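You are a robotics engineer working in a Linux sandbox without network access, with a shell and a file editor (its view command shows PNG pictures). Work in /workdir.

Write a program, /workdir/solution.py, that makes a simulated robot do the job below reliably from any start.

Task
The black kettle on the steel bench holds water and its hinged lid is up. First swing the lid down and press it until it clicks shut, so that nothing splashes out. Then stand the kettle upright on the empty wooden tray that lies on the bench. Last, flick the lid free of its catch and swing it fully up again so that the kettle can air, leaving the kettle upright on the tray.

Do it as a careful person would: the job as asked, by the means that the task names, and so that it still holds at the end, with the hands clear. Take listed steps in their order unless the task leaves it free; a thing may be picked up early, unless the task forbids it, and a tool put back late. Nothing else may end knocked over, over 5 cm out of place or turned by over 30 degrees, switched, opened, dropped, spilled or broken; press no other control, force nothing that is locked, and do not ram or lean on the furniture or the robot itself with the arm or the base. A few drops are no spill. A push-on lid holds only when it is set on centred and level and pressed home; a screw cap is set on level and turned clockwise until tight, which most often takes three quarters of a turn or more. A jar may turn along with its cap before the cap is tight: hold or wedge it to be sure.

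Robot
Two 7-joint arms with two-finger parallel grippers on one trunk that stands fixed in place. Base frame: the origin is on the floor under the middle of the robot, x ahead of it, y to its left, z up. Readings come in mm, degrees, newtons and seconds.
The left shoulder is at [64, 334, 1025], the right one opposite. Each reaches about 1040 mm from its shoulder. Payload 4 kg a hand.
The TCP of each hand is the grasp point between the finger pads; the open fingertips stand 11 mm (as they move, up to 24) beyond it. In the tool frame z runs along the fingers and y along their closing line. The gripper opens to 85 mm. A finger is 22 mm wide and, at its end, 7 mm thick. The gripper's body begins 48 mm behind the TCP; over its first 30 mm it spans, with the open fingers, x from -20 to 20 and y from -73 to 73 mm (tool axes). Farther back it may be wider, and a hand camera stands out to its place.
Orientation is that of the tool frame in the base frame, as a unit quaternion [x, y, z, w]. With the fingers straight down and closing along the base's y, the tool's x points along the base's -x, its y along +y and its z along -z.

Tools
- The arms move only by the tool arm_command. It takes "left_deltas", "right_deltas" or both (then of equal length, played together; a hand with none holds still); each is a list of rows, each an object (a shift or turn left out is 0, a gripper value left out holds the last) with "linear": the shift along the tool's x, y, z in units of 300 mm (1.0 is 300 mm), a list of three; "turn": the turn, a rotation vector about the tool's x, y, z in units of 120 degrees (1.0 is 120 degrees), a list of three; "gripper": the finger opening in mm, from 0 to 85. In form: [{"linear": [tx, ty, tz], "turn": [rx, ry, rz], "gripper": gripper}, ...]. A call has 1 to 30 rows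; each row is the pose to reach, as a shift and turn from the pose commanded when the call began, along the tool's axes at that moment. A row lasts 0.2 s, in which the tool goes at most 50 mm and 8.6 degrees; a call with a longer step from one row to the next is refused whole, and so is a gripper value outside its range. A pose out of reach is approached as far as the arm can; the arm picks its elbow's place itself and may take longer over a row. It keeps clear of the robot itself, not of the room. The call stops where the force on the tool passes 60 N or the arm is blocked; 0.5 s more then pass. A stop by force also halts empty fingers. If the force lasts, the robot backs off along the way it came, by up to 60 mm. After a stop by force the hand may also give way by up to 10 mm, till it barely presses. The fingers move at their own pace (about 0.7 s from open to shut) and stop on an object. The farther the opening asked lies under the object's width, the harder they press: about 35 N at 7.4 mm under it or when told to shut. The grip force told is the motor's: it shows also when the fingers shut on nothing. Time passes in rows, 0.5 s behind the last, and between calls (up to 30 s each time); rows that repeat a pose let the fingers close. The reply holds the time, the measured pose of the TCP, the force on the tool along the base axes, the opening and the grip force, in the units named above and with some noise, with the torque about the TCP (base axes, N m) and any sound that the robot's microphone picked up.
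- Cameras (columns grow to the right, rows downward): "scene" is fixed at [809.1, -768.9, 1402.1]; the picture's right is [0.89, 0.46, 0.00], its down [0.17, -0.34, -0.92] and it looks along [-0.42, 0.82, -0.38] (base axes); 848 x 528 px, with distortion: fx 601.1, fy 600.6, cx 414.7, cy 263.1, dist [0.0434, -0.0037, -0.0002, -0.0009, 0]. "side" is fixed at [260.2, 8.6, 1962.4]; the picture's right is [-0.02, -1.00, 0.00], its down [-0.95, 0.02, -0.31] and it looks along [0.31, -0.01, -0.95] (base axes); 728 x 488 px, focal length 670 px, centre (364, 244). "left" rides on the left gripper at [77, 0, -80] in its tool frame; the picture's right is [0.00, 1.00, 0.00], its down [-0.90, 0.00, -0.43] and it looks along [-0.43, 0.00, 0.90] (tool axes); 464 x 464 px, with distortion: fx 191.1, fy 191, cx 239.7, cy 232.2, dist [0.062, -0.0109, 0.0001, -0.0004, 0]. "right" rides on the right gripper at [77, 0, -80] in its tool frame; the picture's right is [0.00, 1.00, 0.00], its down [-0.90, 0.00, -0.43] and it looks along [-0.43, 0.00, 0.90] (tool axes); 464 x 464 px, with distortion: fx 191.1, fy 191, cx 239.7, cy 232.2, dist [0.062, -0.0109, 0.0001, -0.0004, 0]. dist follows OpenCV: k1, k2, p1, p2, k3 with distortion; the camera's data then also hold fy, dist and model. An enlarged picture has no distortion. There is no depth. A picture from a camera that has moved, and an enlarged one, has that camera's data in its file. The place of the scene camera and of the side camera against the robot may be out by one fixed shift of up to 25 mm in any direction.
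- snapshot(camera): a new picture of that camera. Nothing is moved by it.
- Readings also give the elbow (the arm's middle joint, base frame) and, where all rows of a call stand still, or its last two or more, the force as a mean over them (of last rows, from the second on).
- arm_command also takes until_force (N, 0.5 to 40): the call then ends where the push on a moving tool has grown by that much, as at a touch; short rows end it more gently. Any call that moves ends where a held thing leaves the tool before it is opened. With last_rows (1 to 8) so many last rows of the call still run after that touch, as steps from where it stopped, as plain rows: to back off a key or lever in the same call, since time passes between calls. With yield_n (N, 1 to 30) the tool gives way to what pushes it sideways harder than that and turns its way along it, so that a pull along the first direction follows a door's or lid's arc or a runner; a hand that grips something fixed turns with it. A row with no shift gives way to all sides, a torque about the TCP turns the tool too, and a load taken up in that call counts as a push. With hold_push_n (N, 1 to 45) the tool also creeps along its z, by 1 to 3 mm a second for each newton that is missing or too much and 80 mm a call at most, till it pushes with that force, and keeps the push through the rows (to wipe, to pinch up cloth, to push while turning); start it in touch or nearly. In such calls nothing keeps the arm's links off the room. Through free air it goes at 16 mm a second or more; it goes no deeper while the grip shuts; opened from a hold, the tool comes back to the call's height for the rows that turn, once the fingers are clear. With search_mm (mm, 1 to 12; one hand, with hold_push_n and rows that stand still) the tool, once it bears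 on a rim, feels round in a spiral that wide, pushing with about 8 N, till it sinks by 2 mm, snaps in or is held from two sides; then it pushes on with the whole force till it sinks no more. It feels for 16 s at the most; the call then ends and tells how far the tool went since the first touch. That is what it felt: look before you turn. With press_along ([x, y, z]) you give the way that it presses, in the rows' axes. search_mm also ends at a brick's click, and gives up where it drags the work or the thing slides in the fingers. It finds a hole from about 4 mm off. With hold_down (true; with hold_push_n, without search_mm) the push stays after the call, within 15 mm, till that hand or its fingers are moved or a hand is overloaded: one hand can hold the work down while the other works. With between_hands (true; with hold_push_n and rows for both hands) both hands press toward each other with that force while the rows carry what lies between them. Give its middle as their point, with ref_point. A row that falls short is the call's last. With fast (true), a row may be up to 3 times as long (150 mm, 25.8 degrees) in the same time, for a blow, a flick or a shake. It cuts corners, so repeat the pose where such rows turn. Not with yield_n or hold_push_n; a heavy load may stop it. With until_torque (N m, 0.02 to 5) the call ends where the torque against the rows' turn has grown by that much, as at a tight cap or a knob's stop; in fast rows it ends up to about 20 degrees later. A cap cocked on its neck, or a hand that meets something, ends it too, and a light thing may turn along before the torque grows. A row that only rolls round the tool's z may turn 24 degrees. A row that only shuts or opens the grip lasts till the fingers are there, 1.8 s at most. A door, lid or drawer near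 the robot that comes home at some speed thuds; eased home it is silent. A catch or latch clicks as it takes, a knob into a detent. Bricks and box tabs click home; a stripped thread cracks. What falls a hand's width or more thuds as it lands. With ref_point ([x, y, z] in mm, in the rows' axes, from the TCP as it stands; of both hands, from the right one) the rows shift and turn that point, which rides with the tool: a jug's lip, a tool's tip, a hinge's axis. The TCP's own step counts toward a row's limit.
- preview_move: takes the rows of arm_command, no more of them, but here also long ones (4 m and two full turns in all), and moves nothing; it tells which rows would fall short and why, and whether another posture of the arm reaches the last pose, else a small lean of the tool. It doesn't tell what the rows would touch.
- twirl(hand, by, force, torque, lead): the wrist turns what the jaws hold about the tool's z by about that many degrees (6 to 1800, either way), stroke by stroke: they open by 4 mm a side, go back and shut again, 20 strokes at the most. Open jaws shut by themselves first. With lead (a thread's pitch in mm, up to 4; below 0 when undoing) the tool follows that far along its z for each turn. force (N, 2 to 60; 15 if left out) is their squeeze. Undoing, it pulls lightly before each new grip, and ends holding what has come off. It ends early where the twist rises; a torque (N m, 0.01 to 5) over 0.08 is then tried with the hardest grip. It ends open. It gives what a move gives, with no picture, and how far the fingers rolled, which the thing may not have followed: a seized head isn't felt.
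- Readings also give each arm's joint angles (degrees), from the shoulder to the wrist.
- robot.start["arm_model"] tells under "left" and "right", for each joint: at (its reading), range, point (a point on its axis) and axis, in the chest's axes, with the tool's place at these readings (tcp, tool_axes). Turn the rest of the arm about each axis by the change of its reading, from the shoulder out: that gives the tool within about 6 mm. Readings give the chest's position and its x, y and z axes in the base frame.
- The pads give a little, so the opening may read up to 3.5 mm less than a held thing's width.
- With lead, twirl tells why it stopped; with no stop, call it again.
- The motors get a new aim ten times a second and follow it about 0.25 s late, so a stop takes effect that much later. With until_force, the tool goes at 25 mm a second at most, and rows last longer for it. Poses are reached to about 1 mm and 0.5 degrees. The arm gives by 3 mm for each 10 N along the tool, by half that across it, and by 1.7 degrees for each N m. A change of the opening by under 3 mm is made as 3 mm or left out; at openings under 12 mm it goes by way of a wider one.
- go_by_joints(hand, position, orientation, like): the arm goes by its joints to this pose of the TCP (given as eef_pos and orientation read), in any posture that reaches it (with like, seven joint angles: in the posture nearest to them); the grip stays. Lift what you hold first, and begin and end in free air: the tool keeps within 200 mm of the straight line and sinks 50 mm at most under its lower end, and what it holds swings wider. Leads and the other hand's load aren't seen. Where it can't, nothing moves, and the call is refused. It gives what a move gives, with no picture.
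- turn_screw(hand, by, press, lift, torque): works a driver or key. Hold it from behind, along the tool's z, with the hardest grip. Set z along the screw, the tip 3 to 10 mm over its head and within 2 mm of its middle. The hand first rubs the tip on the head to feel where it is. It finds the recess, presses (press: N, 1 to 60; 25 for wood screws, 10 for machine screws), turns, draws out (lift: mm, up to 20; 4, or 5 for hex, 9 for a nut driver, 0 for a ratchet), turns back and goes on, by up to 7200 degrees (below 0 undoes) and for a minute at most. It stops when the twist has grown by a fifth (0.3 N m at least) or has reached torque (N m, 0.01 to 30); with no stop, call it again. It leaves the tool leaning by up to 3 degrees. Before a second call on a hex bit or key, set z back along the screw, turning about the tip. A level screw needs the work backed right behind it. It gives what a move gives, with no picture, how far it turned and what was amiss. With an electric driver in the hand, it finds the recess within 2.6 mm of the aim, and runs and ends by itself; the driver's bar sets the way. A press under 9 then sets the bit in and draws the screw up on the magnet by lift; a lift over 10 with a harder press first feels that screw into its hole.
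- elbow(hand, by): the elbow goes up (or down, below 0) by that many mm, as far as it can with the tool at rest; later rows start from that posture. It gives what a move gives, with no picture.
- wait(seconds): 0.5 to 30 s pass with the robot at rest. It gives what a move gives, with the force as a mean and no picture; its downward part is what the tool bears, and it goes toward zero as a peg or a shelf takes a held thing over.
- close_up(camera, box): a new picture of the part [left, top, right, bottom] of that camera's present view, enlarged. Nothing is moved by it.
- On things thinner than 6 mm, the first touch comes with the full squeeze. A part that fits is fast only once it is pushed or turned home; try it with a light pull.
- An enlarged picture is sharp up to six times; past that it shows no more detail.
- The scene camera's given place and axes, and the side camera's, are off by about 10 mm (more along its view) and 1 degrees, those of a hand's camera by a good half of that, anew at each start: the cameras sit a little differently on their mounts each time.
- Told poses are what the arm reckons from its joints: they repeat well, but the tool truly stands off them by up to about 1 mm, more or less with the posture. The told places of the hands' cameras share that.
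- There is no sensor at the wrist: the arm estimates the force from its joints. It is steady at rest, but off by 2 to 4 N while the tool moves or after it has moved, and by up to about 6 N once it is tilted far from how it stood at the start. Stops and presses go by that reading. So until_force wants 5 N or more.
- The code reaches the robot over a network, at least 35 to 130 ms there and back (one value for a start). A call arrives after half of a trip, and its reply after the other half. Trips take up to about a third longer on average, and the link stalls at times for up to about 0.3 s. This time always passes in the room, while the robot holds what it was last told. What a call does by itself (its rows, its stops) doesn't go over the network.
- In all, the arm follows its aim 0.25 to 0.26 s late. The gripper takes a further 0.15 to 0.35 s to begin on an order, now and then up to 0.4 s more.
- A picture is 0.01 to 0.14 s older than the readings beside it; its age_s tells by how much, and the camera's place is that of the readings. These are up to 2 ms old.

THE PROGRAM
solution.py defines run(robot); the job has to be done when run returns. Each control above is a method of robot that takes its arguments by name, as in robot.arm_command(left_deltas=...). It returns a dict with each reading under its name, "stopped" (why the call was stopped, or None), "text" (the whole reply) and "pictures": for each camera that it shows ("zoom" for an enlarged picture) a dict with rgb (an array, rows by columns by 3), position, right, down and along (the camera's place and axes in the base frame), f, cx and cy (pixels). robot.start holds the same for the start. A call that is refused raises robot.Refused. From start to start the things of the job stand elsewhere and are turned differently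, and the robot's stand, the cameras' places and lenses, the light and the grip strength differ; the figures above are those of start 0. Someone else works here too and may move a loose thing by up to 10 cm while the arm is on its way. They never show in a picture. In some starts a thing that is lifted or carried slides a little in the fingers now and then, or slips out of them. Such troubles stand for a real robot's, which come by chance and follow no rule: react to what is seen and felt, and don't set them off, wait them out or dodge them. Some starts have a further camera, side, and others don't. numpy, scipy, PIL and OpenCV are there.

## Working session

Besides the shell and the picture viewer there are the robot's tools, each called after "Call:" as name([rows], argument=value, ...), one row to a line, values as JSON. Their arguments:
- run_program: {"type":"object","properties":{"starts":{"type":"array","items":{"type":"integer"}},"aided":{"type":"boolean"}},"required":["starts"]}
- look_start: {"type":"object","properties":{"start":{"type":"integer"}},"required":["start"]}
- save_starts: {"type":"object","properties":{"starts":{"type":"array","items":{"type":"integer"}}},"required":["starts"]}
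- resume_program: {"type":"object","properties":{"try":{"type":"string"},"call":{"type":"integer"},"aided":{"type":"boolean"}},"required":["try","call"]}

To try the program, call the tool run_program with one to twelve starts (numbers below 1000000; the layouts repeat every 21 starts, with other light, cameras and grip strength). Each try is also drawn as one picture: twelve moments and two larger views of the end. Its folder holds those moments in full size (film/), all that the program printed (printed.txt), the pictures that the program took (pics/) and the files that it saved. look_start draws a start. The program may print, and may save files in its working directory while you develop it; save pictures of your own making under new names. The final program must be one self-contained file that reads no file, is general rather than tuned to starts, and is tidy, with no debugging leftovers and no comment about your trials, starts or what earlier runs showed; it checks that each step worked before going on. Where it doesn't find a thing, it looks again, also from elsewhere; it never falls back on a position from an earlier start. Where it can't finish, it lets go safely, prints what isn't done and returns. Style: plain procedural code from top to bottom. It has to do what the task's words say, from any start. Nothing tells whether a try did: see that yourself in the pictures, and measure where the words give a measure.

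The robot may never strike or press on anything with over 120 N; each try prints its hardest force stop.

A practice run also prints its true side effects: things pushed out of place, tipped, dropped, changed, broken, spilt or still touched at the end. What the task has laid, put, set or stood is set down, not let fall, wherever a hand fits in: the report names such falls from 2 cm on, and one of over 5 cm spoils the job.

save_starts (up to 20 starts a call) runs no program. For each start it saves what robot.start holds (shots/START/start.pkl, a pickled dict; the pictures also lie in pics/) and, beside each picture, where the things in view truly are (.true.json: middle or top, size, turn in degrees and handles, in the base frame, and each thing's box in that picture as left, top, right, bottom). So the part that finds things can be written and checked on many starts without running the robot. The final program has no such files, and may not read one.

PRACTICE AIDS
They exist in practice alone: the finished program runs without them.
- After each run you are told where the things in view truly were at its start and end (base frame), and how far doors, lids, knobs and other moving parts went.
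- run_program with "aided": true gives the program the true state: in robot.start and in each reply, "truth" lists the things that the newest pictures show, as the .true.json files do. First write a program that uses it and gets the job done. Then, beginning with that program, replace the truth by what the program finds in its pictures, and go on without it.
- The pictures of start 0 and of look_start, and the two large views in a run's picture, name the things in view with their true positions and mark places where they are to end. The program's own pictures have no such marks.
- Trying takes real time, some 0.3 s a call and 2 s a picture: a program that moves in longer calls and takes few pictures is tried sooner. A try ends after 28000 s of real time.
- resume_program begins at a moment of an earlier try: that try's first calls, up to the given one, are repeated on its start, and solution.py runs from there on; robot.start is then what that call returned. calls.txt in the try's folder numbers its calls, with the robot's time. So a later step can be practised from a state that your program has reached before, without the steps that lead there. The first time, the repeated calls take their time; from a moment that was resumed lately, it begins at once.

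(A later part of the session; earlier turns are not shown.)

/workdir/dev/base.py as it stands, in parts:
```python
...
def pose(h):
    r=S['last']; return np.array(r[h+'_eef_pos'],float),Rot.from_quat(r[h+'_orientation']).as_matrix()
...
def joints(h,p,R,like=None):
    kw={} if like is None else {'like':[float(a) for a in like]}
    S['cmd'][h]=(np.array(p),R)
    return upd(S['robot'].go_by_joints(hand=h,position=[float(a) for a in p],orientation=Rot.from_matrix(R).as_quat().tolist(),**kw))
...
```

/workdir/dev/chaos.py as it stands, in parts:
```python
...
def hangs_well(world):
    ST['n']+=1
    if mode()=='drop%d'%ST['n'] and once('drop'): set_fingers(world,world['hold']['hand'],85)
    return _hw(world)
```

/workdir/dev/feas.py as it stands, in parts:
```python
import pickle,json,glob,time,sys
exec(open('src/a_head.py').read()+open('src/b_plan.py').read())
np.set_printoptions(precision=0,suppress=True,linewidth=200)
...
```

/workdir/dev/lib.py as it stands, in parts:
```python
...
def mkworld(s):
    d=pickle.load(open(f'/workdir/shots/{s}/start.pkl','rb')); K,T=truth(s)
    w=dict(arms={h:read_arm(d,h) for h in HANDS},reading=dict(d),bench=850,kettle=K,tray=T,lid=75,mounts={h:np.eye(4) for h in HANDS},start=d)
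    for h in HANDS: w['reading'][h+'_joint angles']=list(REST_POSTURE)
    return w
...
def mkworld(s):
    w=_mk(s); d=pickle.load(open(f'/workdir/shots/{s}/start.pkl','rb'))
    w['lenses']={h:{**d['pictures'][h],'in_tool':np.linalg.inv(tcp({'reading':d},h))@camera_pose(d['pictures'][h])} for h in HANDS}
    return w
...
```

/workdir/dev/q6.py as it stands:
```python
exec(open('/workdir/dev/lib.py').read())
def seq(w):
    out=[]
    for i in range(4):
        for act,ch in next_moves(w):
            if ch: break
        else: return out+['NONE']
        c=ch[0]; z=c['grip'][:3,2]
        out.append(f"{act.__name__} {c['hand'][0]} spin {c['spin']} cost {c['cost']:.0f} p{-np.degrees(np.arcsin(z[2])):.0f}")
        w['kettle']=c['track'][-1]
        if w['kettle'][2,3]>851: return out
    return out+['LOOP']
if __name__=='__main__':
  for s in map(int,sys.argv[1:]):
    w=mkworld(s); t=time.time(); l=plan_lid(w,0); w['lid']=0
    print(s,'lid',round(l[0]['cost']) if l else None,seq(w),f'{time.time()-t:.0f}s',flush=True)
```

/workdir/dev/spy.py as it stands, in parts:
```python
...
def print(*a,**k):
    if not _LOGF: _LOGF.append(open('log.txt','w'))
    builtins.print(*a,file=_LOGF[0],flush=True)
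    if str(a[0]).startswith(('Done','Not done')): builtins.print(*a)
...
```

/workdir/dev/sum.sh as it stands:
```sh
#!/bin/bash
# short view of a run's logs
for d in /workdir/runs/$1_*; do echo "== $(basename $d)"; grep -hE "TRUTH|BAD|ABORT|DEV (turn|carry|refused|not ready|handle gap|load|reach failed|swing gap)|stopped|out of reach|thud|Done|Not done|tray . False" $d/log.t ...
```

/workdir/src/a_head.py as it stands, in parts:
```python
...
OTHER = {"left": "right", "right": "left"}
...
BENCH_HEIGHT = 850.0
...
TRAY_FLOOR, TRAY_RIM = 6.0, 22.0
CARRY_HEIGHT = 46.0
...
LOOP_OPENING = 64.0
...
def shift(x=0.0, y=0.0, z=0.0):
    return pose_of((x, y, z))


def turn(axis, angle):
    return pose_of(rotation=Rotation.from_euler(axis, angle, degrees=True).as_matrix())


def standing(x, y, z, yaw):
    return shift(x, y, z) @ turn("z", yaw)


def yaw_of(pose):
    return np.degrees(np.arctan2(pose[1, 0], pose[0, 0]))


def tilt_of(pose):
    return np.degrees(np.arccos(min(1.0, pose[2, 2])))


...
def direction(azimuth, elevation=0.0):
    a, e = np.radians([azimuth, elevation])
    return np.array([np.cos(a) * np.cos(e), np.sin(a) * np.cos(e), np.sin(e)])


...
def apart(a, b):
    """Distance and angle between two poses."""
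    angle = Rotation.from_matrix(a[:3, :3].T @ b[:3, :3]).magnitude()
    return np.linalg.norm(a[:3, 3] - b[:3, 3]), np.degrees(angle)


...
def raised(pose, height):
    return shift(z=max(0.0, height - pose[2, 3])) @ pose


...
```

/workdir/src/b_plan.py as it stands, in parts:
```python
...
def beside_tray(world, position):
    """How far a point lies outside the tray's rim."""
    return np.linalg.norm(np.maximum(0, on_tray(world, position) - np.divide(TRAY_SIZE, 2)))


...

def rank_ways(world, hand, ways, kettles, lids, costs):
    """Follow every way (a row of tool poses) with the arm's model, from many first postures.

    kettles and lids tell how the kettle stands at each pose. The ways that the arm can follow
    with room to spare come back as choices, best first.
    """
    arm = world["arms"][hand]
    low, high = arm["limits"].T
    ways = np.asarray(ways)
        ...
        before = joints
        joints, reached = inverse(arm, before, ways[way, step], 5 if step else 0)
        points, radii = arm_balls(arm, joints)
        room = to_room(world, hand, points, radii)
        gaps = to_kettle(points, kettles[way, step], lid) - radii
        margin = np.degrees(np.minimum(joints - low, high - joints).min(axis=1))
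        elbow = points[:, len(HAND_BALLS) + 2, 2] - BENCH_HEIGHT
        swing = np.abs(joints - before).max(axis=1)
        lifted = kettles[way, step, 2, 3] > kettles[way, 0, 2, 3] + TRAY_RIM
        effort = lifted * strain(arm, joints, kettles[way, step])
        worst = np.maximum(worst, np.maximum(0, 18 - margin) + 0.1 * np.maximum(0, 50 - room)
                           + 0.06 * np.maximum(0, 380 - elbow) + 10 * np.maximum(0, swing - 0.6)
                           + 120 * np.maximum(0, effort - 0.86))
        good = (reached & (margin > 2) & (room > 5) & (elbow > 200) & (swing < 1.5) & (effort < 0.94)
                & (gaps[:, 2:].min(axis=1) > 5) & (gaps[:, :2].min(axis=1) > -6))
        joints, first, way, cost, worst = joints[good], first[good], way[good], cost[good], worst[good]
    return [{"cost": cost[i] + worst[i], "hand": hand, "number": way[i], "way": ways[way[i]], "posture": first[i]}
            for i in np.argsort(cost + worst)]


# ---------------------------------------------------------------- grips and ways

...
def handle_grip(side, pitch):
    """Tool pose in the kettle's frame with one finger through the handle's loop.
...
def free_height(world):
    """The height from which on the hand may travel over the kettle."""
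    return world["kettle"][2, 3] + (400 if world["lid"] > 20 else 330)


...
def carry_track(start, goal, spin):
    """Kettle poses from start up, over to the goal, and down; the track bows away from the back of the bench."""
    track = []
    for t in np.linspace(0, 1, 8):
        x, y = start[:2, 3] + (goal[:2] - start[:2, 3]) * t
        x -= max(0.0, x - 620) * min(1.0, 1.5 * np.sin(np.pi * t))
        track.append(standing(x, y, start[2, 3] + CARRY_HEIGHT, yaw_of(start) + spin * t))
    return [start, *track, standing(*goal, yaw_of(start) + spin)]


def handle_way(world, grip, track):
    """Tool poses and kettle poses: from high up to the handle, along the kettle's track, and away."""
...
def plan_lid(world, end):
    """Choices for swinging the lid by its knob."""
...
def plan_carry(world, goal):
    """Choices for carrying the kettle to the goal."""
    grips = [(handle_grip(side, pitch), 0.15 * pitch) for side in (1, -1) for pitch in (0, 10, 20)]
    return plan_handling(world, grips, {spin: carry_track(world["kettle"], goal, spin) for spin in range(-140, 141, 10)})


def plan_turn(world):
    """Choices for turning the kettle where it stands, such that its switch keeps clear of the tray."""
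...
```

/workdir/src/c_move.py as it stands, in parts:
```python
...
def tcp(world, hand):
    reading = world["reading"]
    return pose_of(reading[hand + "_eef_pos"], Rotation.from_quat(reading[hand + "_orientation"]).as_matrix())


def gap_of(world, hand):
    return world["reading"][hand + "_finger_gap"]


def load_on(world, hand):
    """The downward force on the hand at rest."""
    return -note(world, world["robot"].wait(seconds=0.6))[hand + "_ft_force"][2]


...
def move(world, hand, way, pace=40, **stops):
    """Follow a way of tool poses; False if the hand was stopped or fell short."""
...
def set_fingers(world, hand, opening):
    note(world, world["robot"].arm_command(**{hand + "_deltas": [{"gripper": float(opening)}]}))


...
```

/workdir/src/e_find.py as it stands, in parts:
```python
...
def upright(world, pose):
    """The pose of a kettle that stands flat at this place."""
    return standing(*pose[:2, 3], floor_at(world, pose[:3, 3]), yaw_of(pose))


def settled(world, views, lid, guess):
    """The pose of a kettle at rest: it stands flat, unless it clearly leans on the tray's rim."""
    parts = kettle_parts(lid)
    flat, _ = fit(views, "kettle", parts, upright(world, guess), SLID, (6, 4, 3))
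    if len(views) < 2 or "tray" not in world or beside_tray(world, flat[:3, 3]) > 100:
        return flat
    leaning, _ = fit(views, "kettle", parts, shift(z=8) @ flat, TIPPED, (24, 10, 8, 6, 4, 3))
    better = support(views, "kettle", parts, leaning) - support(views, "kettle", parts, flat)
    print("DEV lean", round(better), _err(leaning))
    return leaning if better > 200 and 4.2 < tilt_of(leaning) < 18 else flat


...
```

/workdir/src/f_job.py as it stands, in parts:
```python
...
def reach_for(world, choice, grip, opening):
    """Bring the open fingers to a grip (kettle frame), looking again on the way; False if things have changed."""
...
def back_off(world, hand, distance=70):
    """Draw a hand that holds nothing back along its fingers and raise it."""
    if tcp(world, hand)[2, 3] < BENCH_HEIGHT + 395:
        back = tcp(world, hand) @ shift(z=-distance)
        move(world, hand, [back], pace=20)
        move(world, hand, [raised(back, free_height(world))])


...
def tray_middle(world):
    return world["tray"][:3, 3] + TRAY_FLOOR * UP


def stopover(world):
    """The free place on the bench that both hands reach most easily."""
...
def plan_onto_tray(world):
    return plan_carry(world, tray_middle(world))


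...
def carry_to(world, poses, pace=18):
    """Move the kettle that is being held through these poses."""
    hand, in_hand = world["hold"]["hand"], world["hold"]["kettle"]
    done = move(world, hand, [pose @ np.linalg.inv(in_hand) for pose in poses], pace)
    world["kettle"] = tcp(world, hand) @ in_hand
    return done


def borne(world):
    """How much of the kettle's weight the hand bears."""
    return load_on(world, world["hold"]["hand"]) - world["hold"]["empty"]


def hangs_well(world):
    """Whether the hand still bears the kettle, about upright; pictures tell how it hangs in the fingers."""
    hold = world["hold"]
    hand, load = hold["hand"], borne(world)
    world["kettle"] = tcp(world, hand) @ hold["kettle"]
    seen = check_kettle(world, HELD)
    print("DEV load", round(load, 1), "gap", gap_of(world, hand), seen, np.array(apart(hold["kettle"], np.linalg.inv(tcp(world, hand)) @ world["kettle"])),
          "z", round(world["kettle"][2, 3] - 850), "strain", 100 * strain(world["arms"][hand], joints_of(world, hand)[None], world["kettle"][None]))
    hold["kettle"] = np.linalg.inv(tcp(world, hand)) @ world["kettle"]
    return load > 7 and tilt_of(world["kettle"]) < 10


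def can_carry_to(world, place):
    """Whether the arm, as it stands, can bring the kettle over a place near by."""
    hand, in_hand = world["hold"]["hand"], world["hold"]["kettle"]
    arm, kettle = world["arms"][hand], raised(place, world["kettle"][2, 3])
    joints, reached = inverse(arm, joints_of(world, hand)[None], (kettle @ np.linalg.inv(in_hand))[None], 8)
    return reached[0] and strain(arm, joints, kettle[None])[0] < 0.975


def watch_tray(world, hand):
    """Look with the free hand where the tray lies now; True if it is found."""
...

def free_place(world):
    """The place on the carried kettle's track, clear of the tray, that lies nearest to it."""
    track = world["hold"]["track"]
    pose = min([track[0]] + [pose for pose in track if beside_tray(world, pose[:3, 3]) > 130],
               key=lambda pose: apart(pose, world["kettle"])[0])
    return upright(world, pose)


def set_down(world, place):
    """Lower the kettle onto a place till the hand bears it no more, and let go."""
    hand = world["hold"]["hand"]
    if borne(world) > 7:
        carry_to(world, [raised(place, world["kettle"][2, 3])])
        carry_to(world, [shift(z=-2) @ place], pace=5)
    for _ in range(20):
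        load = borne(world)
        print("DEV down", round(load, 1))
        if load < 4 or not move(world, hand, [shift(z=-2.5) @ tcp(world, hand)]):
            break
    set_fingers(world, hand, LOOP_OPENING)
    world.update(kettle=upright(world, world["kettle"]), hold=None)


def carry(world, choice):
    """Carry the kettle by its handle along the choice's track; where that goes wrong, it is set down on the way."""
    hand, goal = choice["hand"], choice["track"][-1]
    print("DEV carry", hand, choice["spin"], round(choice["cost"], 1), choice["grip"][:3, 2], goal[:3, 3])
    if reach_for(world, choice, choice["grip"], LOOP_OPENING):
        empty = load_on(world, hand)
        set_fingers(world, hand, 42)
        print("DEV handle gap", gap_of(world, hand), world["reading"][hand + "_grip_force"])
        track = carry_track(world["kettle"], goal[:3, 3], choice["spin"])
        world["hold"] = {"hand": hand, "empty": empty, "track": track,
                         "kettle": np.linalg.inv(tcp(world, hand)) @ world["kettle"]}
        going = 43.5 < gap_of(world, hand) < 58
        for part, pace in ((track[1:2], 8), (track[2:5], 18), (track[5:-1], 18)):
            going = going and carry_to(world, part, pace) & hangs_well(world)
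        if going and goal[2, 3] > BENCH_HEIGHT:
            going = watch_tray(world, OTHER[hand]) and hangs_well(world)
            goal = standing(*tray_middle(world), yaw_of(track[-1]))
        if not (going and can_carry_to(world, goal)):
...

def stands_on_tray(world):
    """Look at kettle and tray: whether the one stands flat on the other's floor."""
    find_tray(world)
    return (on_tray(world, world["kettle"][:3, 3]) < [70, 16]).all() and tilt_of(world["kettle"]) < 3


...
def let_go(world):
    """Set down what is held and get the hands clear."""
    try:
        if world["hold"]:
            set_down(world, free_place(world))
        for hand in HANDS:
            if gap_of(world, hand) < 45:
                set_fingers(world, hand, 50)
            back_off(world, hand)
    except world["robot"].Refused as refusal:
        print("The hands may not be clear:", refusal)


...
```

```bash
cd /workdir && dev/sum.sh 022 130; grep -h "DEV lean" runs/022_start{11,6}/log.txt
```

```text
== 022_start10
DEV carry MODE tray
DEV carry CHAOS tray
DEV carry right 20 17.4 [ 0.   0.9 -0.3] [518.7 124.  856. ]
DEV handle gap 47.5 21.2
DEV load 14.3 gap 47.5 True [2.7 0.9] z 49 strain [84.5]
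DEV load 15.3 gap 47.5 True [1.2 1. ] z 48 strain [90.6]
DEV load 15.5 gap 47.5 True [1.8 0.7] z 47 strain [94.7]
  96 tray l False [-56.3 -71. ]
  99 tray l False [-56.3 -71. ]
DEV load 14.7 gap 47.5 True [0.8 0.4] z 47 strain [94.8]
Done: the kettle stands on the tray with its lid up.
== 022_start11
DEV not ready left 5.9 [ -38.5   32.   -96.4   93.5 -150.8  -25.4  -87.2]
DEV not ready left 5.9 [ 12.9   9.8 -13.1  67.7 -24.3  83.  -36.7]
DEV swing gap 31
DEV carry MODE rim
DEV carry right 10 7.7 [ 0.   1.  -0.2] [505.1 163.8 856. ]
DEV handle gap 46.8 28.2
DEV load 15.0 gap 46.8 True [6.1 1.8] z 47 strain [80.5]
DEV load 14.5 gap 46.8 True [3. 1.] z 47 strain [78.5]
DEV load 13.7 gap 46.8 True [4.6 1.9] z 46 strain [84.8]
DEV carry CHAOS rim
DEV load 13.8 gap 46.8 True [0.4 0.2] z 46 strain [84.8]
DEV carry left 0 13.5 [ 0. -1.  0.] [504.2 166.  856. ]
DEV handle gap 45.2 22.5
DEV load 15.1 gap 46.0 True [3.9 1.7] z 64 strain [89.5]
DEV load 14.6 gap 46.0 True [1.  0.7] z 61 strain [89.2]
DEV load 14.3 gap 46.0 True [0.6 0.4] z 60 strain [88.9]
DEV load 14.4 gap 46.0 True [0.6 0.1] z 60 strain [88.8]
Done: the kettle stands on the tray with its lid up.
== 022_start15
DEV not ready right 3.2 [ -5.   -7.9  -1.6  79.8  -8.4  88.6 112.1]
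DEV carry MODE tray
DEV carry CHAOS tray
DEV carry left 0 13.7 [ 0.   0.9 -0.3] [599.1 168.  856. ]
DEV handle gap 47.6 13.3
DEV load 15.0 gap 50.0 True [5.2 1.6] z 43 strain [65.8]
DEV load 14.7 gap 50.4 True [2.7 0.9] z 46 strain [53.1]
DEV load 15.0 gap 50.4 True [1.5 0.4] z 47 strain [67.5]
  101 tray r False [-56.9 -68. ]
  104 tray r False [-56.9 -68. ]
  106 tray r False [-56.9 -68. ]
  107 tray r False [-56.9 -68. ]
  108 tray r False [-56.9 -68. ]
DEV ABORT
  122 tray l False [-56.9 -68. ]
DEV carry right -10 13.3 [ 0.  -0.9 -0.3] [654.2 237.8 856. ]
DEV handle gap 48.8 16.4
DEV load 16.8 gap 50.8 True [14.8  3.1] z 35 strain [47.]
DEV load 16.3 gap 50.8 True [4.5 1.4] z 47 strain [53.]
DEV load 17.2 gap 50.8 True [3.3 1.1] z 46 strain [84.3]
DEV load 17.2 gap 50.8 True [0.5 0.2] z 46 strain [84.4]
   TRUTH 167 kettle [627.0, 247.0, 954.0] 166.0 -> [623.0, 244.0, 954.0] 170.0 0
Done: the kettle stands on the tray with its lid up.
== 022_start16
DEV carry MODE drop2
DEV carry right 20 17.7 [ 0.   0.9 -0.3] [574.8 264.7 856. ]
DEV handle gap 48.1 14.0
DEV load 16.9 gap 50.0 True [6.5 1.1] z 42 strain [56.1]
DEV carry CHAOS drop
  92 check b BAD 0.44/1221 err [-4.  11.3 12.8] 4.8 tilt 11/19 lid -0.0
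DEV load 14.1 gap 83.2 False [0. 0.] z 41 strain [59.4]
   TRUTH 93 wood tray [574.0, 262.0, 856.0] -103.0 -> [512.0, 494.0, 856.0] -98.0 0
  96 check b BAD 0.36/1182 err [-2.3 25.6 -3.1] 5.4 tilt 6/18 lid -0.0
DEV load 14.6 gap 83.6 False [0. 0.] z 51 strain [87.3]
  97 tray l False [  62.8 -229.3]
  100 tray l False [  62.8 -229.3]
  105 check b BAD 0.42/1122 err [-34.3  18.   23.5] 5.9 tilt 7/18 lid -0.0
DEV load 14.0 gap 83.6 False [0. 0.] z 51 strain [87.4]
DEV ABORT
DEV carry left 50 18.8 [ 0.   1.  -0.2] [512.9 495.7 856. ]
DEV handle gap 48.3 15.4
DEV load 17.1 gap 49.6 True [2.7 0.8] z 46 strain [84.9]
DEV load 16.2 gap 50.0 True [4.  1.1] z 46 strain [80.9]
DEV load 15.5 gap 50.0 True [1.2 1.1] z 46 strain [80.8]
DEV load 15.6 gap 50.0 True [0.8 0.5] z 46 strain [80.7]
DEV swing gap -10
DEV swing gap 14
DEV swing gap -26
DEV swing gap 26
Done: the kettle stands on the tray with its lid up.
== 022_start18
DEV not ready left 6.6 [ -28.7   59.4  -90.5   79.6 -141.8  -20.1  -67.9]
DEV carry MODE drop1
DEV refused right [ -56.4   21.3  -60.9   63.9  -18.2   74.6 -148.7] [ -51.4   24.4  -20.8  106.4 -101.5   74.6  104.4]
DEV carry right 40 16.3 [ 0.   0.9 -0.3] [560.1 163.1 856. ]
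DEV handle gap 47.6 20.7
DEV carry CHAOS drop
  97 check b BAD 0.34/1356 err [-18.1  16.9  24.7] 7.3 tilt 1/18 lid -0.0
DEV load 11.0 gap 84.0 False [0. 0.] z 47 strain [76.4]
  101 check b BAD 0.46/1245 err [-29.  101.9  48.1] 88.6 tilt 0/0 lid -0.0
DEV load 0.9 gap 84.8 False [0. 0.] z 53 strain [79.7]
DEV ABORT
  110 take_ b BAD 0.29/2052 err [-23.   81.6   0. ] 82.8 tilt 0/0 lid -0.0
DEV carry right 0 13.4 [ 0.  -0.9 -0.3] [560. 163. 856.]
DEV handle gap 47.6 22.7
DEV load 13.8 gap 47.6 True [3.8 0.5] z 47 strain [46.7]
DEV load 14.4 gap 47.6 True [2.9 0.8] z 43 strain [50.8]
DEV load 15.6 gap 47.6 True [1.3 0.3] z 47 strain [78.6]
DEV load 15.5 gap 47.6 True [0.2 0.1] z 47 strain [78.7]
Done: the kettle stands on the tray with its lid up.
== 022_start2
DEV carry MODE drop3
DEV carry left 0 10.9 [ 0.   0.9 -0.3] [584.9 154.5 856. ]
DEV handle gap 46.7 20.5
DEV load 15.1 gap 46.7 True [1.8 1. ] z 48 strain [81.5]
DEV load 16.1 gap 47.3 True [0.8 0.4] z 49 strain [61.8]
DEV carry CHAOS drop
  98 check b BAD 0.31/1557 err [ 5.5 -3.8 -2.9] 0.0 tilt 5/14 lid -0.0
DEV load 9.3 gap 84.4 False [0. 0.] z 44 strain [65.9]
  102 check b BAD 0.33/1572 err [ 4.9 -3.9 -2.8] -0.3 tilt 6/14 lid -0.0
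DEV load 9.2 gap 84.4 False [0. 0.] z 44 strain [65.8]
   TRUTH 105 wood tray [587.0, 151.0, 856.0] 22.0 -> [604.0, 148.0, 856.0] 21.0 0
Done: the kettle stands on the tray with its lid up.
== 022_start4
DEV carry MODE kettle
DEV carry CHAOS lid0
  42 check b BAD 0.22/1758 err [-42.2 -58.3   0. ] 17.2 tilt 0/0 lid 74.9
DEV reach failed
  47 take_ b BAD 0.20/1854 err [-15.  -36.4   0. ] 9.0 tilt 0/0 lid 74.9
DEV carry CHAOS carry
DEV turn right -40 14.2 [-0.4  0.  -0.9]
DEV reach failed
DEV turn right -100 14.7 [-0.4  0.  -0.9]
   TRUTH 111 kettle [619.0, -177.0, 948.0] -103.0 -> [596.0, -156.0, 948.0] -164.0 0
   TRUTH 112 kettle [596.0, -156.0, 948.0] -164.0 -> [598.0, -135.0, 948.0] 157.0 0
DEV carry left 10 11.3 [ 0.   0.9 -0.3] [588.4 171.7 856. ]
DEV handle gap 46.1 28.6
DEV load 16.0 gap 46.1 True [3.  1.3] z 53 strain [84.4]
DEV load 16.0 gap 46.1 True [4.4 1.2] z 48 strain [75.1]
DEV load 15.6 gap 46.1 True [2.1 0.7] z 47 strain [77.8]
DEV load 15.6 gap 46.1 True [0.3 0.1] z 47 strain [77.9]
DEV carry CHAOS lid83
  174 check b BAD 0.40/1572 err [ -9.8 -37.    0. ] -17.1 tilt 0/0 lid -0.0
DEV reach failed
  181 take_ b BAD 0.38/2319 err [-10.  -26.7  -6. ] -17.1 tilt 0/0 lid -0.0
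Done: the kettle stands on the tray with its lid up.
== 022_start6
DEV carry MODE rim2
DEV carry right 0 15.6 [ 0.   0.9 -0.3] [524.8 307.1 856. ]
DEV handle gap 46.0 25.3
DEV load 15.9 gap 46.0 True [1.8 1. ] z 51 strain [52.7]
DEV load 15.5 gap 46.0 True [2.1 0.7] z 47 strain [57.6]
DEV load 16.5 gap 46.0 True [3.3 1.4] z 46 strain [87.3]
DEV carry CHAOS rim
DEV load 16.5 gap 46.0 True [0.4 0.2] z 45 strain [87.3]
DEV ABORT
   TRUTH 102 wood tray [524.0, 306.0, 856.0] -17.0 -> [523.0, 311.0, 856.0] -17.0 0
   TRUTH 105 kettle [577.0, 101.0, 957.0] -27.0 -> [569.0, 98.0, 957.0] -32.0 9
  110 take_ b BAD 0.43/2100 err [ 1.   5.4 -9. ] -3.2 tilt 0/9 lid -0.0
  114 find_ r BAD 0.58/1284 err [ 3.5 17.6 -9. ] 0.8 tilt 0/9 lid -0.0
  114 find_ r BAD 0.38/852 err [ 4.4 -4.3 -9. ] -4.9 tilt 0/9 lid -0.0
  116 find_ r BAD 0.57/1281 err [ 3.6 17.8 -9. ] 0.4 tilt 0/9 lid -0.0
  116 find_ r BAD 0.37/858 err [  3.7 -13.5  -9. ] -2.7 tilt 0/9 lid -0.0
  118 find_ r BAD 0.57/984 err [-15.1   5.5  -9. ] -42.2 tilt 0/9 lid -0.0
  118 find_ r BAD 0.43/810 err [-25.7  80.1  -9. ] -20.5 tilt 0/9 lid -0.0
  122 find_ r BAD 0.57/1281 err [ 3.6 17.7 -9. ] 0.7 tilt 0/9 lid -0.0
  122 find_ r BAD 0.39/984 err [-50.6  88.8  -9. ] 158.8 tilt 0/9 lid -0.0
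  124 find_ r BAD 0.57/1278 err [ 3.6 17.6 -9. ] 0.5 tilt 0/9 lid -0.0
  124 find_ r BAD 0.44/951 err [-39.9  22.6  -9. ] 159.0 tilt 0/9 lid -0.0
  126 find_ r BAD 0.56/999 err [-15.1   5.1  -9. ] -42.1 tilt 0/9 lid -0.0
  126 find_ r BAD 0.41/807 err [-25.9  80.7  -9. ] -20.6 tilt 0/9 lid -0.0
  134 tray l False [30.  86.6]
DEV carry right 0 15.7 [ 0.   1.  -0.2] [523.3 312.  856. ]
  143 check b BAD 0.32/1206 err [ 1.4  8.4 -9. ] -0.8 tilt 0/9 lid -0.0
DEV reach failed
DEV carry right 0 18.2 [ 0.   1.  -0.2] [523.3 312.2 856. ]
DEV handle gap 45.6 18.0
DEV load 14.9 gap 46.7 True [3.  0.9] z 58 strain [83.9]
DEV load 14.4 gap 45.6 True [3.1 1.7] z 55 strain [83.9]
DEV load 15.5 gap 45.6 True [3.3 1.1] z 58 strain [88.9]
DEV load 14.2 gap 45.6 True [0.9 0.6] z 57 strain [89.]
Done: the kettle stands on the tray with its lid up.
DEV lean 1500 err [ 1.   3.3 -0.2] 0.6 tilt 6/7 lid -0.0
DEV lean -24 err [ 1.6  4.1 -0.1] -0.3 tilt 0/0 lid -0.0
DEV lean -9 err [0.8 3.5 0.5] 0.0 tilt 1/0 lid 82.0
DEV lean 2115 err [-0.3  1.4 -0.7] 0.1 tilt 9/9 lid -0.0
DEV lean 27 err [-1.2  1.7  0.1] 0.3 tilt 1/0 lid -0.0
DEV lean 27 err [-0.6  1.5  0.8] 0.6 tilt 0/0 lid 81.9
```

View /workdir/runs/022_start16/film.png

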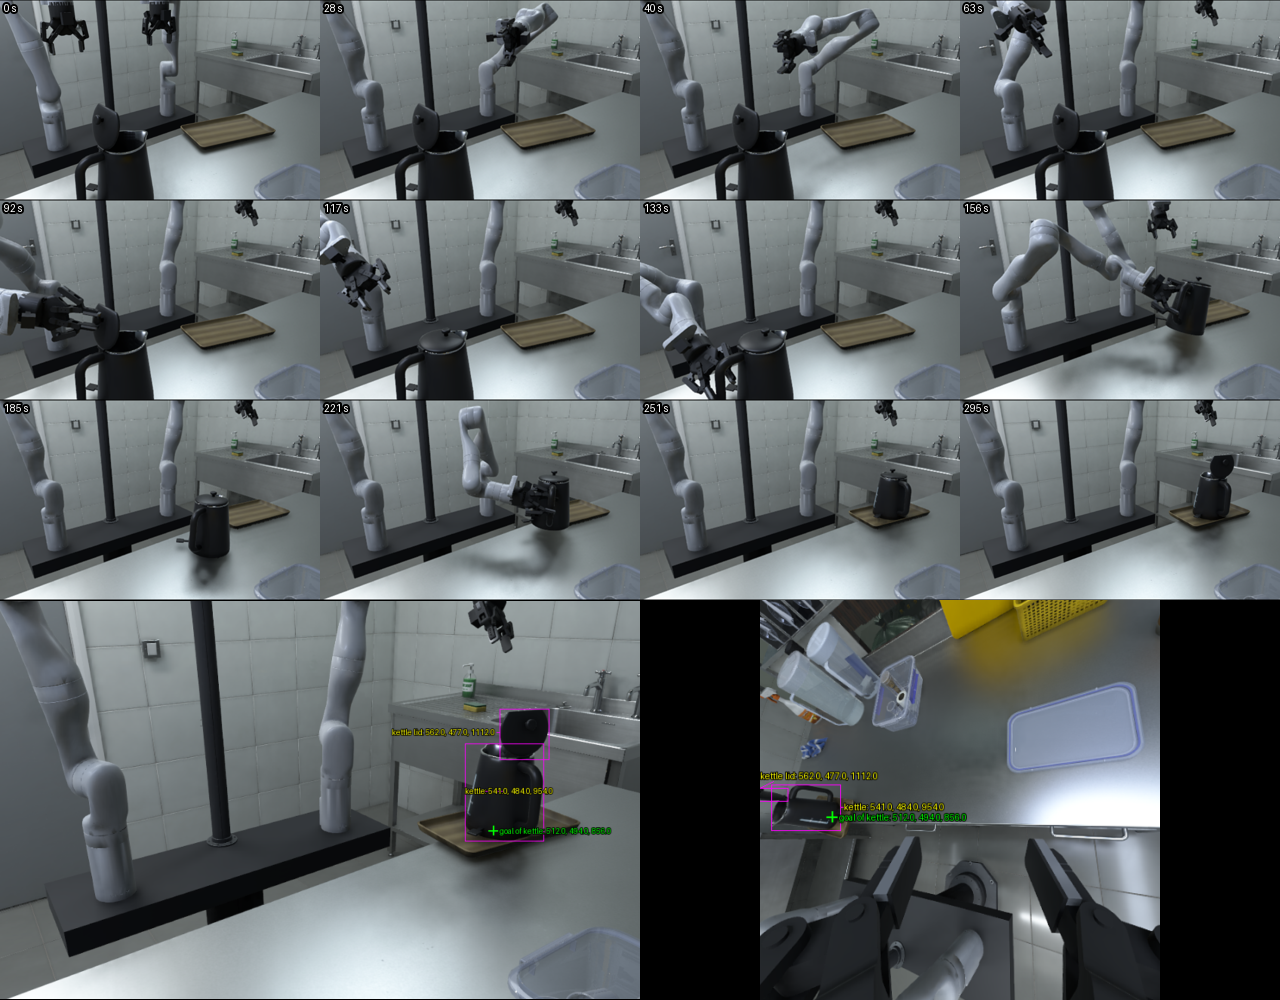

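```bash
cd /workdir && python3 - <<'EOF'
def sub(f,a,b):
    s=open(f).read(); assert s.count(a)==1,(f,a,s.count(a)); open(f,'w').write(s.replace(a,b))
def subfn(f,name,nxt,new):
    s=open(f).read(); i=s.index('def '+name+'('); j=s.index(nxt,i) if nxt else len(s); open(f,'w').write(s[:i]+new+s[j:])
sub('src/e_find.py','''    if len(views) < 2 or "tray" not in world or beside_tray(world, flat[:3, 3]) > 100:''','''    if len(views) < 2 or "tray" not in world:''')
sub('src/e_find.py','better > 200','better > 400')
sub('src/b_plan.py','start[2, 3] + CARRY_HEIGHT','BENCH_HEIGHT + CARRY_HEIGHT')
sub('src/b_plan.py','kettles[way, step, 2, 3] > kettles[way, 0, 2, 3] + TRAY_RIM','kettles[way, step, 2, 3] >= BENCH_HEIGHT + CARRY_HEIGHT')
sub('src/f_job.py','return load > 7 and tilt_of(world["kettle"]) < 10','return seen and load > 10 and tilt_of(world["kettle"]) < 10')
subfn('src/f_job.py','free_place','def stands_on_tray','''def free_place(world):
    """The nearest place on the carried kettle's track that lies well clear of the tray."""
    track = world["hold"]["track"]
    clear = [track[0]] + [pose for pose in track if beside_tray(world, pose[:3, 3]) > 200]
    return upright(world, min(clear, key=lambda pose: apart(pose, world["kettle"])[0]))


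def set_down(world, place=None):
    """Lower the kettle, onto a place or else where it hangs, till the hand bears it no more; then let go."""
    hand = world["hold"]["hand"]
    if place is not None:
        carry_to(world, [raised(place, world["kettle"][2, 3])])
        carry_to(world, [shift(z=-2) @ place], pace=5)
    for _ in range(30):
        load = borne(world)
        print("DEV down", round(load, 1))
        if load < 4 or not move(world, hand, [shift(z=-2.5) @ tcp(world, hand)]):
            break
    set_fingers(world, hand, max(LOOP_OPENING, gap_of(world, hand)))
    world.update(kettle=upright(world, world["kettle"]), hold=None)


def bring_over(world, track):
    """Carry the held kettle along its track; gives the place to set it down, or None if it does not hang well."""
    for part, pace in ((track[1:2], 8), (track[2:5], 18), (track[5:-1], 18)):
        arrived = carry_to(world, part, pace)
        if not hangs_well(world):
            return None
        if not arrived:
            return free_place(world)
    if track[-1][2, 3] == BENCH_HEIGHT:
        return track[-1]
    found = watch_tray(world, OTHER[world["hold"]["hand"]])
    if not hangs_well(world):
        return None
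    goal = standing(*tray_middle(world), yaw_of(track[-1]))
    return goal if found and can_carry_to(world, goal) else free_place(world)


def carry(world, choice):
    """Take the kettle by its handle and carry it; where that goes wrong, it is set down on the way."""
    hand, goal = choice["hand"], choice["track"][-1]
    print("DEV carry", hand, choice["spin"], round(choice["cost"], 1), choice["grip"][:3, 2], goal[:3, 3])
    if reach_for(world, choice, choice["grip"], LOOP_OPENING):
        empty = load_on(world, hand)
        set_fingers(world, hand, 42)
        print("DEV handle gap", gap_of(world, hand), world["reading"][hand + "_grip_force"])
        track = carry_track(world["kettle"], goal[:3, 3], choice["spin"])
        world["hold"] = {"hand": hand, "empty": empty, "track": track,
                         "kettle": np.linalg.inv(tcp(world, hand)) @ world["kettle"]}
        place = bring_over(world, track) if 43.5 < gap_of(world, hand) < 58 else None
        if place is None:
            print("DEV ABORT")
            world["failed"].append(choice)
        set_down(world, place)
    back_off(world, hand, 65)


''')
sub('src/f_job.py','set_down(world, free_place(world))','set_down(world)')
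sub('src/f_job.py','max(LOOP_OPENING, gap_of(world, hand))','LOOP_OPENING')
sub('dev/chaos.py',"set_fingers(world,world['hold']['hand'],85)","set_fingers(world,world['hold']['hand'],85); set_fingers(world,world['hold']['hand'],42)")
EOF
dev/mk.sh dev/spy.py dev/chaos.py
cat > dev/q8.py <<'EOF'
exec(open('/workdir/dev/q6.py').read().split("if __name__")[0])
seed=int(sys.argv[1]); rng=np.random.default_rng(seed)
for s in range(21):
    w=mkworld(s); t=time.time()
    az=rng.uniform(-70,70) if seed%2 else rng.uniform(0,360)
    d=direction(az)*rng.uniform(70,100); which='kettle' if rng.random()<0.6 else 'tray'
    w[which]=shift(*d)@w[which]@turn('z',rng.uniform(-25,25))
    if which=='kettle' and beside_tray(w,w['kettle'][:3,3])<85: continue
    l=plan_lid(w,0); w['lid']=0
    print(s,which,w[which][:2,3],round(yaw_of(w['kettle'])),'lid',round(l[0]['cost']) if l else None,seq(w),'open',(lambda l:round(l[0]['cost']) if l else None)(plan_lid(w,82)),f'{time.time()-t:.0f}s',flush=True)
EOF
(OMP_NUM_THREADS=1 timeout 560 python3 dev/q8.py 1 > /tmp/m1.txt &  OMP_NUM_THREADS=1 timeout 560 python3 dev/q8.py 2 > /tmp/m2.txt; wait); cat /tmp/m1.txt /tmp/m2.txt
```

```text
1418 solution.py
0 kettle [ 698.2 -264.7] 83 lid 5 ['carry r spin 70 cost 15 p10'] open 4 2s
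1 tray [750.1 178.3] 77 lid 4 ['turn_round l spin 80 cost 26 p40', 'carry l spin 30 cost 16 p20'] open 5 5s
2 tray [657.3 159.6] 177 lid 6 ['carry l spin 10 cost 12 p20'] open 4 3s
3 kettle [ 708.8 -184.9] -145 lid 6 ['carry r spin 50 cost 18 p20'] open 5 3s
4 kettle [ 678.  -210.4] -116 lid 2 ['carry r spin 10 cost 21 p20'] open 2 3s
5 kettle [ 703.2 -199. ] -77 lid 1 ['carry r spin 10 cost 15 p20'] open 5 2s
6 kettle [611.8 -30.3] -50 lid 2 ['carry r spin 0 cost 15 p10'] open 5 2s
7 kettle [ 824.  -359.3] -144 lid 6 ['carry r spin 50 cost 22 p10'] open 2 2s
8 tray [576.1 298.7] -9 lid 7 ['carry r spin -40 cost 19 p20'] open 6 2s
9 kettle [ 629.9 -226.9] -56 lid 2 ['carry r spin -40 cost 25 p20', 'carry l spin 20 cost 12 p20'] open 3 5s
10 kettle [ 711.7 -216.9] -83 lid 1 ['carry r spin 0 cost 17 p20'] open 4 2s
11 kettle [ 610.9 -191.3] -7 lid None ['carry r spin 0 cost 20 p20'] open 6 1s
12 tray [754.7 220.3] 94 lid 3 ['turn_round r spin 60 cost 21 p90', 'carry l spin 30 cost 18 p20'] open 4 6s
13 kettle [ 805.5 -223.9] -96 lid 2 ['carry r spin -20 cost 30 p20', 'carry l spin 40 cost 16 p20'] open 5 6s
14 tray [662.9 255.1] 73 lid 3 ['carry r spin 100 cost 22 p20'] open 4 2s
15 tray [715.8 199.2] 177 lid 6 ['carry l spin 10 cost 13 p10'] open 4 3s
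16 kettle [ 744.2 -233.3] -77 lid 2 ['carry r spin 30 cost 14 p20'] open 5 2s
17 kettle [ 822.1 -245.7] 174 lid 8 ['carry r spin 0 cost 18 p20'] open 3 2s
18 kettle [ 796.9 -189.6] -153 lid 6 ['carry r spin 50 cost 22 p20'] open 3 3s
19 tray [694.9 250.1] 72 lid 3 ['carry r spin 100 cost 28 p20'] open 4 2s
20 tray [767.5 385.5] 165 lid 6 ['carry l spin 50 cost 13 p20'] open 3 2s
0 tray [549.2 321.7] 61 lid 3 ['carry r spin 110 cost 22 p20'] open 5 2s
1 kettle [ 487.6 -357.7] 55 lid 3 ['carry r spin 110 cost 19 p20'] open 4 3s
2 kettle [ 619.4 -124. ] 160 lid 8 ['carry l spin 10 cost 11 p20'] open 3 3s
3 kettle [ 541. -110.] -136 lid 6 ['carry l spin 30 cost 20 p20'] open 4 3s
4 kettle [ 715.2 -164.8] -120 lid 3 ['carry r spin 30 cost 15 p20'] open 4 3s
5 tray [583.6 227.3] -101 lid 1 ['turn_round r spin -80 cost 21 p40', 'carry l spin 0 cost 11 p20'] open 4 6s
6 kettle [531.9 -24.3] -29 lid 2 ['carry r spin 0 cost 16 p20'] open 6 2s
7 kettle [ 814.2 -240.6] -106 lid 2 ['carry r spin 40 cost 22 p20'] open 5 2s
8 tray [446.2 184.7] -9 lid 7 ['carry r spin 10 cost 9 p-0'] open 6 2s
9 tray [590.7 348.9] -34 lid 3 ['carry r spin -70 cost 26 p20', 'carry l spin 60 cost 16 p10'] open 6 5s
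10 tray [643.9 139.6] -71 lid 1 ['carry r spin 10 cost 19 p20'] open 5 2s
11 kettle [ 525.1 -329.2] -34 lid 6 ['carry r spin 30 cost 10 p10'] open 6 1s
12 tray [750.4 334.1] 94 lid 3 ['turn_round r spin 60 cost 22 p90', 'carry l spin 50 cost 20 p20'] open 6 6s
13 kettle [ 812.9 -216.5] -51 lid 5 ['NONE'] open 6 2s
14 kettle [ 536.9 -325. ] 58 lid 3 ['carry r spin 90 cost 18 p20'] open 4 2s
15 tray [691.6 302.5] 177 lid 6 ['carry l spin 40 cost 14 p20'] open 4 3s
16 kettle [ 785.  -278.8] -86 lid 2 ['carry r spin 50 cost 16 p20'] open 6 2s
17 kettle [ 661.  -306.3] -163 lid 7 ['carry r spin 50 cost 16 p-0'] open 2 3s
18 tray [561.2  74.8] -129 lid 3 ['carry r spin 20 cost 14 p20'] open 3 3s
19 tray [680.9 193.1] 72 lid 3 ['carry r spin 90 cost 17 p20'] open 4 2s
20 tray [772.2 376.6] 165 lid 6 ['carry l spin 50 cost 13 p20'] open 3 2s
```

```bash
cd /workdir && cat > dev/q9.py <<'EOF'
exec(open('/workdir/dev/q6.py').read().split("if __name__")[0])
seed=int(sys.argv[1]); rng=np.random.default_rng(seed); T0=time.time(); n=0
while time.time()-T0<float(sys.argv[2]):
    w=mkworld(0); t=time.time()
    w['kettle']=standing(rng.uniform(480,800),rng.uniform(-380,-100),850,rng.uniform(-180,180))
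    w['tray']=standing(rng.uniform(480,730),rng.uniform(80,380),850,rng.uniform(-180,180))
    if beside_tray(w,w['kettle'][:3,3])<130: continue
    K=w['kettle']; l=plan_lid(w,0) or [{'cost':100+c['cost']} for c in plan_lid(w,50)]; w['lid']=0; S=seq(w); n+=1
    if not l or l[0]['cost']>20 or len(S)>2 or S[-1] in('NONE','LOOP'): print(K[:2,3],round(yaw_of(K)),w['tray'][:2,3],'lid',round(l[0]['cost']) if l else None,S,f'{time.time()-t:.0f}s',flush=True)
print(n,'cases')
EOF
(OMP_NUM_THREADS=1 python3 dev/q9.py 1 400 > /tmp/m1.txt &  OMP_NUM_THREADS=1 python3 dev/q9.py 2 400 > /tmp/m2.txt; wait); cat /tmp/m1.txt /tmp/m2.txt
```

```text
[ 744.9 -265.4] 18 [486.9 306.1] lid None ['NONE'] 0s
[ 585.5 -159.2] -71 [593.4 120.2] lid 2 ['NONE'] 1s
[ 787.7 -177.1] 15 [549.2 128.2] lid None ['NONE'] 0s
[ 766.3 -261.6] 32 [486.1 282. ] lid 10 ['NONE'] 1s
[ 680.1 -185.8] 8 [557.2 198.7] lid None ['NONE'] 0s
[ 755.6 -174.9] 37 [551.9 314.8] lid 6 ['NONE'] 1s
[ 785.3 -157. ] 62 [691.3 361.6] lid 4 ['NONE'] 1s
[ 563.4 -270.4] 12 [519.5 162.9] lid 6 ['NONE'] 1s
[ 733.4 -190.9] -28 [486.4 130.4] lid 7 ['NONE'] 1s
[ 764.1 -174.7] -33 [601.2 221.4] lid 7 ['NONE'] 1s
[ 645.7 -344. ] 9 [615.7 229. ] lid None ['NONE'] 0s
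[ 757.2 -123.9] 47 [725.3 299.6] lid 3 ['NONE'] 1s
[ 620.3 -366.8] -92 [534.4 178.8] lid 1 ['NONE'] 1s
143 cases
[ 720.1 -219.1] 42 [606.6 369.4] lid 4 ['NONE'] 1s
[ 743.7 -226.9] 105 [581.5 372.3] lid 5 ['turn_round l spin 40 cost 28 p40', 'turn_round r spin 40 cost 26 p65', 'carry r spin 0 cost 24 p10'] 12s
[ 782.1 -311.5] 51 [570.  289.2] lid 7 ['NONE'] 1s
[ 784.5 -337. ] 6 [649.4 228. ] lid None ['NONE'] 0s
[ 634.3 -195.4] 16 [557.6 216.1] lid 7 ['NONE'] 1s
[ 656.9 -202.9] -5 [718.2 312.9] lid None ['NONE'] 0s
[ 700.5 -350.9] 13 [729.3 248.9] lid None ['NONE'] 0s
[ 762.2 -257.2] 45 [544.3 161.8] lid 6 ['NONE'] 1s
[ 610.9 -346.2] -17 [692.8 132.2] lid None ['carry r spin 0 cost 27 p-0', 'carry r spin -30 cost 15 p20'] 3s
[ 799.2 -369.6] -28 [656.9 299.5] lid None ['NONE'] 0s
[ 692.5 -356.7] 27 [566.  291.5] lid 10 ['NONE'] 1s
[ 757.  -371.6] -15 [572.1 332.4] lid None ['NONE'] 0s
[ 669.2 -292.2] -100 [679.8 323.6] lid 1 ['NONE'] 1s
[ 742.9 -206.5] 161 [713.4 359.5] lid 5 ['turn_round r spin 20 cost 26 p65', 'turn_round r spin 20 cost 26 p65', 'turn_round r spin -20 cost 25 p65', 'turn_round r spin 20 cost 26 p65', 'LOOP'] 17s
[ 637.  -190.3] 14 [559.6 137.2] lid 8 ['NONE'] 1s
[ 657.3 -270.1] 17 [637.2 145. ] lid 9 ['NONE'] 1s
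[ 668.6 -115.6] 18 [567.9 191. ] lid 8 ['NONE'] 1s
[ 737.4 -345.9] -17 [513.3 156.2] lid None ['NONE'] 0s
[ 743.2 -176.7] 49 [517.6 215.7] lid 3 ['NONE'] 1s
[ 682.5 -360.8] 1 [596.7 226.2] lid None ['NONE'] 0s
[ 768.1 -132.8] -35 [539.6 365.5] lid 7 ['NONE'] 1s
[ 730.6 -336.9] -2 [590.5 375.8] lid None ['NONE'] 0s
[ 735.8 -264.6] 1 [518.  334.6] lid None ['NONE'] 0s
144 cases
```

```bash
cd /workdir && cat > dev/q10.py <<'EOF'
exec(open('/workdir/dev/q6.py').read().split("if __name__")[0])
for k,t in [((585.5,-159.2,-71),(593.4,120.2)),((620.3,-366.8,-92),(534.4,178.8)),((669.2,-292.2,-100),(679.8,323.6)),((563.4,-270.4,12),(519.5,162.9)),((742.9,-206.5,161),(713.4,359.5))]:
    w=mkworld(0); w['lid']=0; w['kettle']=standing(k[0],k[1],850,k[2]); w['tray']=standing(*t,850,0)
    f=lambda C:(len(C),sorted({(c['hand'][0],c['spin']) for c in C}),round(C[0]['cost'])) if C else None
    print(k,'direct',f(plan_onto_tray(w)),'\n  turn',f(plan_turn(w)),'\n  stop',stopover(w),f(plan_carry(w,stopover(w))),'\n ',seq(w))
EOF
python3 dev/q10.py
```

```text
(585.5, -159.2, -71) direct None 
  turn None 
  stop [ 575. -120.  850.] None 
  ['NONE']
(620.3, -366.8, -92) direct None 
  turn None 
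  stop [534.4 -80.  850. ] None 
  ['NONE']
(669.2, -292.2, -100) direct None 
  turn None 
  stop [575.   0. 850.] None 
  ['NONE']
(563.4, -270.4, 12) direct None 
  turn None 
  stop [519.5 -80.  850. ] None 
  ['NONE']
(742.9, -206.5, 161) direct None 
  turn (238, [('l', -60), ('l', -40), ('l', -20), ('l', 20), ('r', -20), ('r', 20), ('r', 40), ('r', 60), ('r', 80)], 5) 
  stop [575.   0. 850.] (93, [('r', -70), ('r', -60), ('r', -50), ('r', -40), ('r', -30), ('r', -20), ('r', -10), ('r', 0), ('r', 10), ('r', 20), ('r', 30), ('r', 40), ('r', 50)], 10) 
  ['turn_round r spin 20 cost 26 p65', 'turn_round r spin 20 cost 25 p65', 'turn_round r spin -20 cost 25 p65', 'turn_round r spin 20 cost 25 p65', 'LOOP']
```

```bash
cd /workdir && cat > dev/q11.py <<'EOF'
exec(open('/workdir/dev/q6.py').read().split("if __name__")[0])
src=open('/workdir/src/b_plan.py').read()
f=src[src.index('def rank_ways'):src.index('# ---------------------------------------------------------------- grips')]
f=f.replace("        joints, first, way, cost, worst = joints[good]","        if hand=='right': print(step,len(way),[int(x.sum()) for x in (reached,margin>2,room>5,elbow>200,swing<1.5,effort<0.94,gaps[:,2:].min(1)>5,gaps[:,:2].min(1)>-6)],gaps.min(1).max().round(1),gaps.min(0).round())\n        joints, first, way, cost, worst = joints[good]")
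exec(f)
for k,t in [((585.5,-159.2,-71),(593.4,120.2)),((585.5,-159.2,-70),(593.4,120.2))]:
    w=mkworld(0); w['lid']=0; w['kettle']=standing(k[0],k[1],850,k[2]); w['tray']=standing(*t,850,0)
    print(len(plan_onto_tray(w))); print(len(plan_turn(w)))
EOF
python3 dev/q11.py | head -50
```

```text
0
0
0
0
```

```bash
cd /workdir && cat >> dev/q11.py <<'EOF'
print(w['kettle'],free_height(w),w['arms']['right']['points'][1], stopover(w))
g=handle_grip(1,10); way,_=handle_way(w,g,carry_track(w['kettle'],tray_middle(w),0)); way=np.array(way)
print(np.linalg.norm((way@[0,0,-309,1])[:,:3]-w['arms']['right']['points'][1],axis=1))
w=mkworld(10); w['lid']=0; print(w['kettle'],len(plan_onto_tray(w)))
EOF
python3 dev/q11.py | cut -c1-200 | head -40
```

```text
0
0
0
0
[[   0.3    0.9    0.   585.5]
 [  -0.9    0.3    0.  -159.2]
 [   0.     0.     1.   850. ]
 [   0.     0.     0.     1. ]] 1180.0 [  64.6 -332.3 1024.8] [ 575. -120.  850.]
[294.7 237.5 209.  279.9 284.5 281.6 284.3 292.5 305.7 323.3 344.7 369.2 365.8 306.7 327.  370.3]
0 574 [574, 574, 574, 574, 574, 574, 574, 574] 173.6 [163. 167. 163. 179. 226. 274. 238. 273. 273. 397. 406. 436. 392. 357. 333. 324.]
1 574 [574, 574, 574, 544, 574, 574, 574, 574] 107.0 [121. 104. 121. 144. 197. 251. 175. 237. 224. 335. 309. 313. 285. 274. 280. 304.]
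2 544 [529, 514, 544, 529, 544, 544, 544, 544] 89.7 [119.  79. 109. 131. 181. 233. 127. 210. 187. 302. 252. 232. 223. 235. 261. 284.]
3 499 [499, 499, 499, 499, 499, 499, 499, 499] 23.3 [ 35.  14.  31.  59. 106. 154.  45. 125. 113. 302. 255. 239. 201. 183. 188. 202.]
4 499 [499, 499, 499, 499, 499, 239, 499, 499] 23.3 [ 35.  14.  31.  59. 106. 154.  45. 125. 113. 315. 273. 262. 221. 197. 195. 202.]
5 239 [239, 239, 239, 239, 239, 202, 239, 239] 23.3 [ 35.  14.  31.  59. 106. 154.  45. 125. 113. 320. 277. 264. 223. 199. 196. 202.]
6 202 [197, 189, 202, 202, 202, 182, 202, 202] 23.3 [ 33.   2.  30.  53. 104. 153.  36. 120. 107. 331. 285. 268. 227. 202. 198. 202.]
7 173 [164, 161, 172, 173, 173, 163, 173, 173] 23.3 [ 35.   4.  28.  55. 104. 153.  31. 118. 102. 340. 292. 271. 231. 205. 199. 200.]
8 151 [140, 137, 151, 151, 151, 146, 151, 151] 23.3 [ 34.  -5.  20.  46.  95. 147.  39. 121. 103. 324. 268. 233. 203. 183. 179. 191.]
9 132 [122, 119, 132, 131, 132, 123, 132, 132] 48.4 [ 35.  -4.  27.  44.  81. 122.  43. 123. 102. 326. 264. 228. 195. 183. 172. 169.]
10 109 [103, 101, 109, 109, 109, 92, 109, 109] 23.3 [ 35.  -2.  29.  51. 104. 154.  45. 125. 108. 338. 269. 222. 189. 179. 190. 199.]
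11 84 [73, 70, 83, 81, 84, 61, 84, 84] 98.2 [ 35.  14.  31.  59. 106. 154.  45. 125. 113. 366. 289. 229. 195. 183. 194. 202.]
12 49 [49, 49, 49, 47, 49, 49, 49, 49] 23.3 [ 35.  14.  31.  59. 106. 154.  45. 125. 113. 394. 322. 269. 229. 207. 204. 202.]
13 47 [47, 47, 46, 47, 47, 47, 47, 47] 68.9 [ 95.  59.  90. 110. 160. 210. 104. 186. 165. 403. 339. 294. 267. 256. 254. 261.]
14 46 [46, 46, 46, 46, 46, 46, 46, 46] 87.9 [ 97.  84. 101. 123. 175. 227. 154. 215. 203. 432. 388. 365. 332. 311. 294. 280.]
15 46 [46, 46, 46, 46, 46, 46, 46, 46] 156.4 [140. 150. 144. 158. 203. 251. 221. 253. 253. 458. 429. 422. 388. 366. 343. 299.]
[[   0.3    0.9    0.   621.7]
 [  -0.9    0.3    0.  -249.2]
 [   0.     0.     1.   850. ]
 [   0.     0.     0.     1. ]] 46
```

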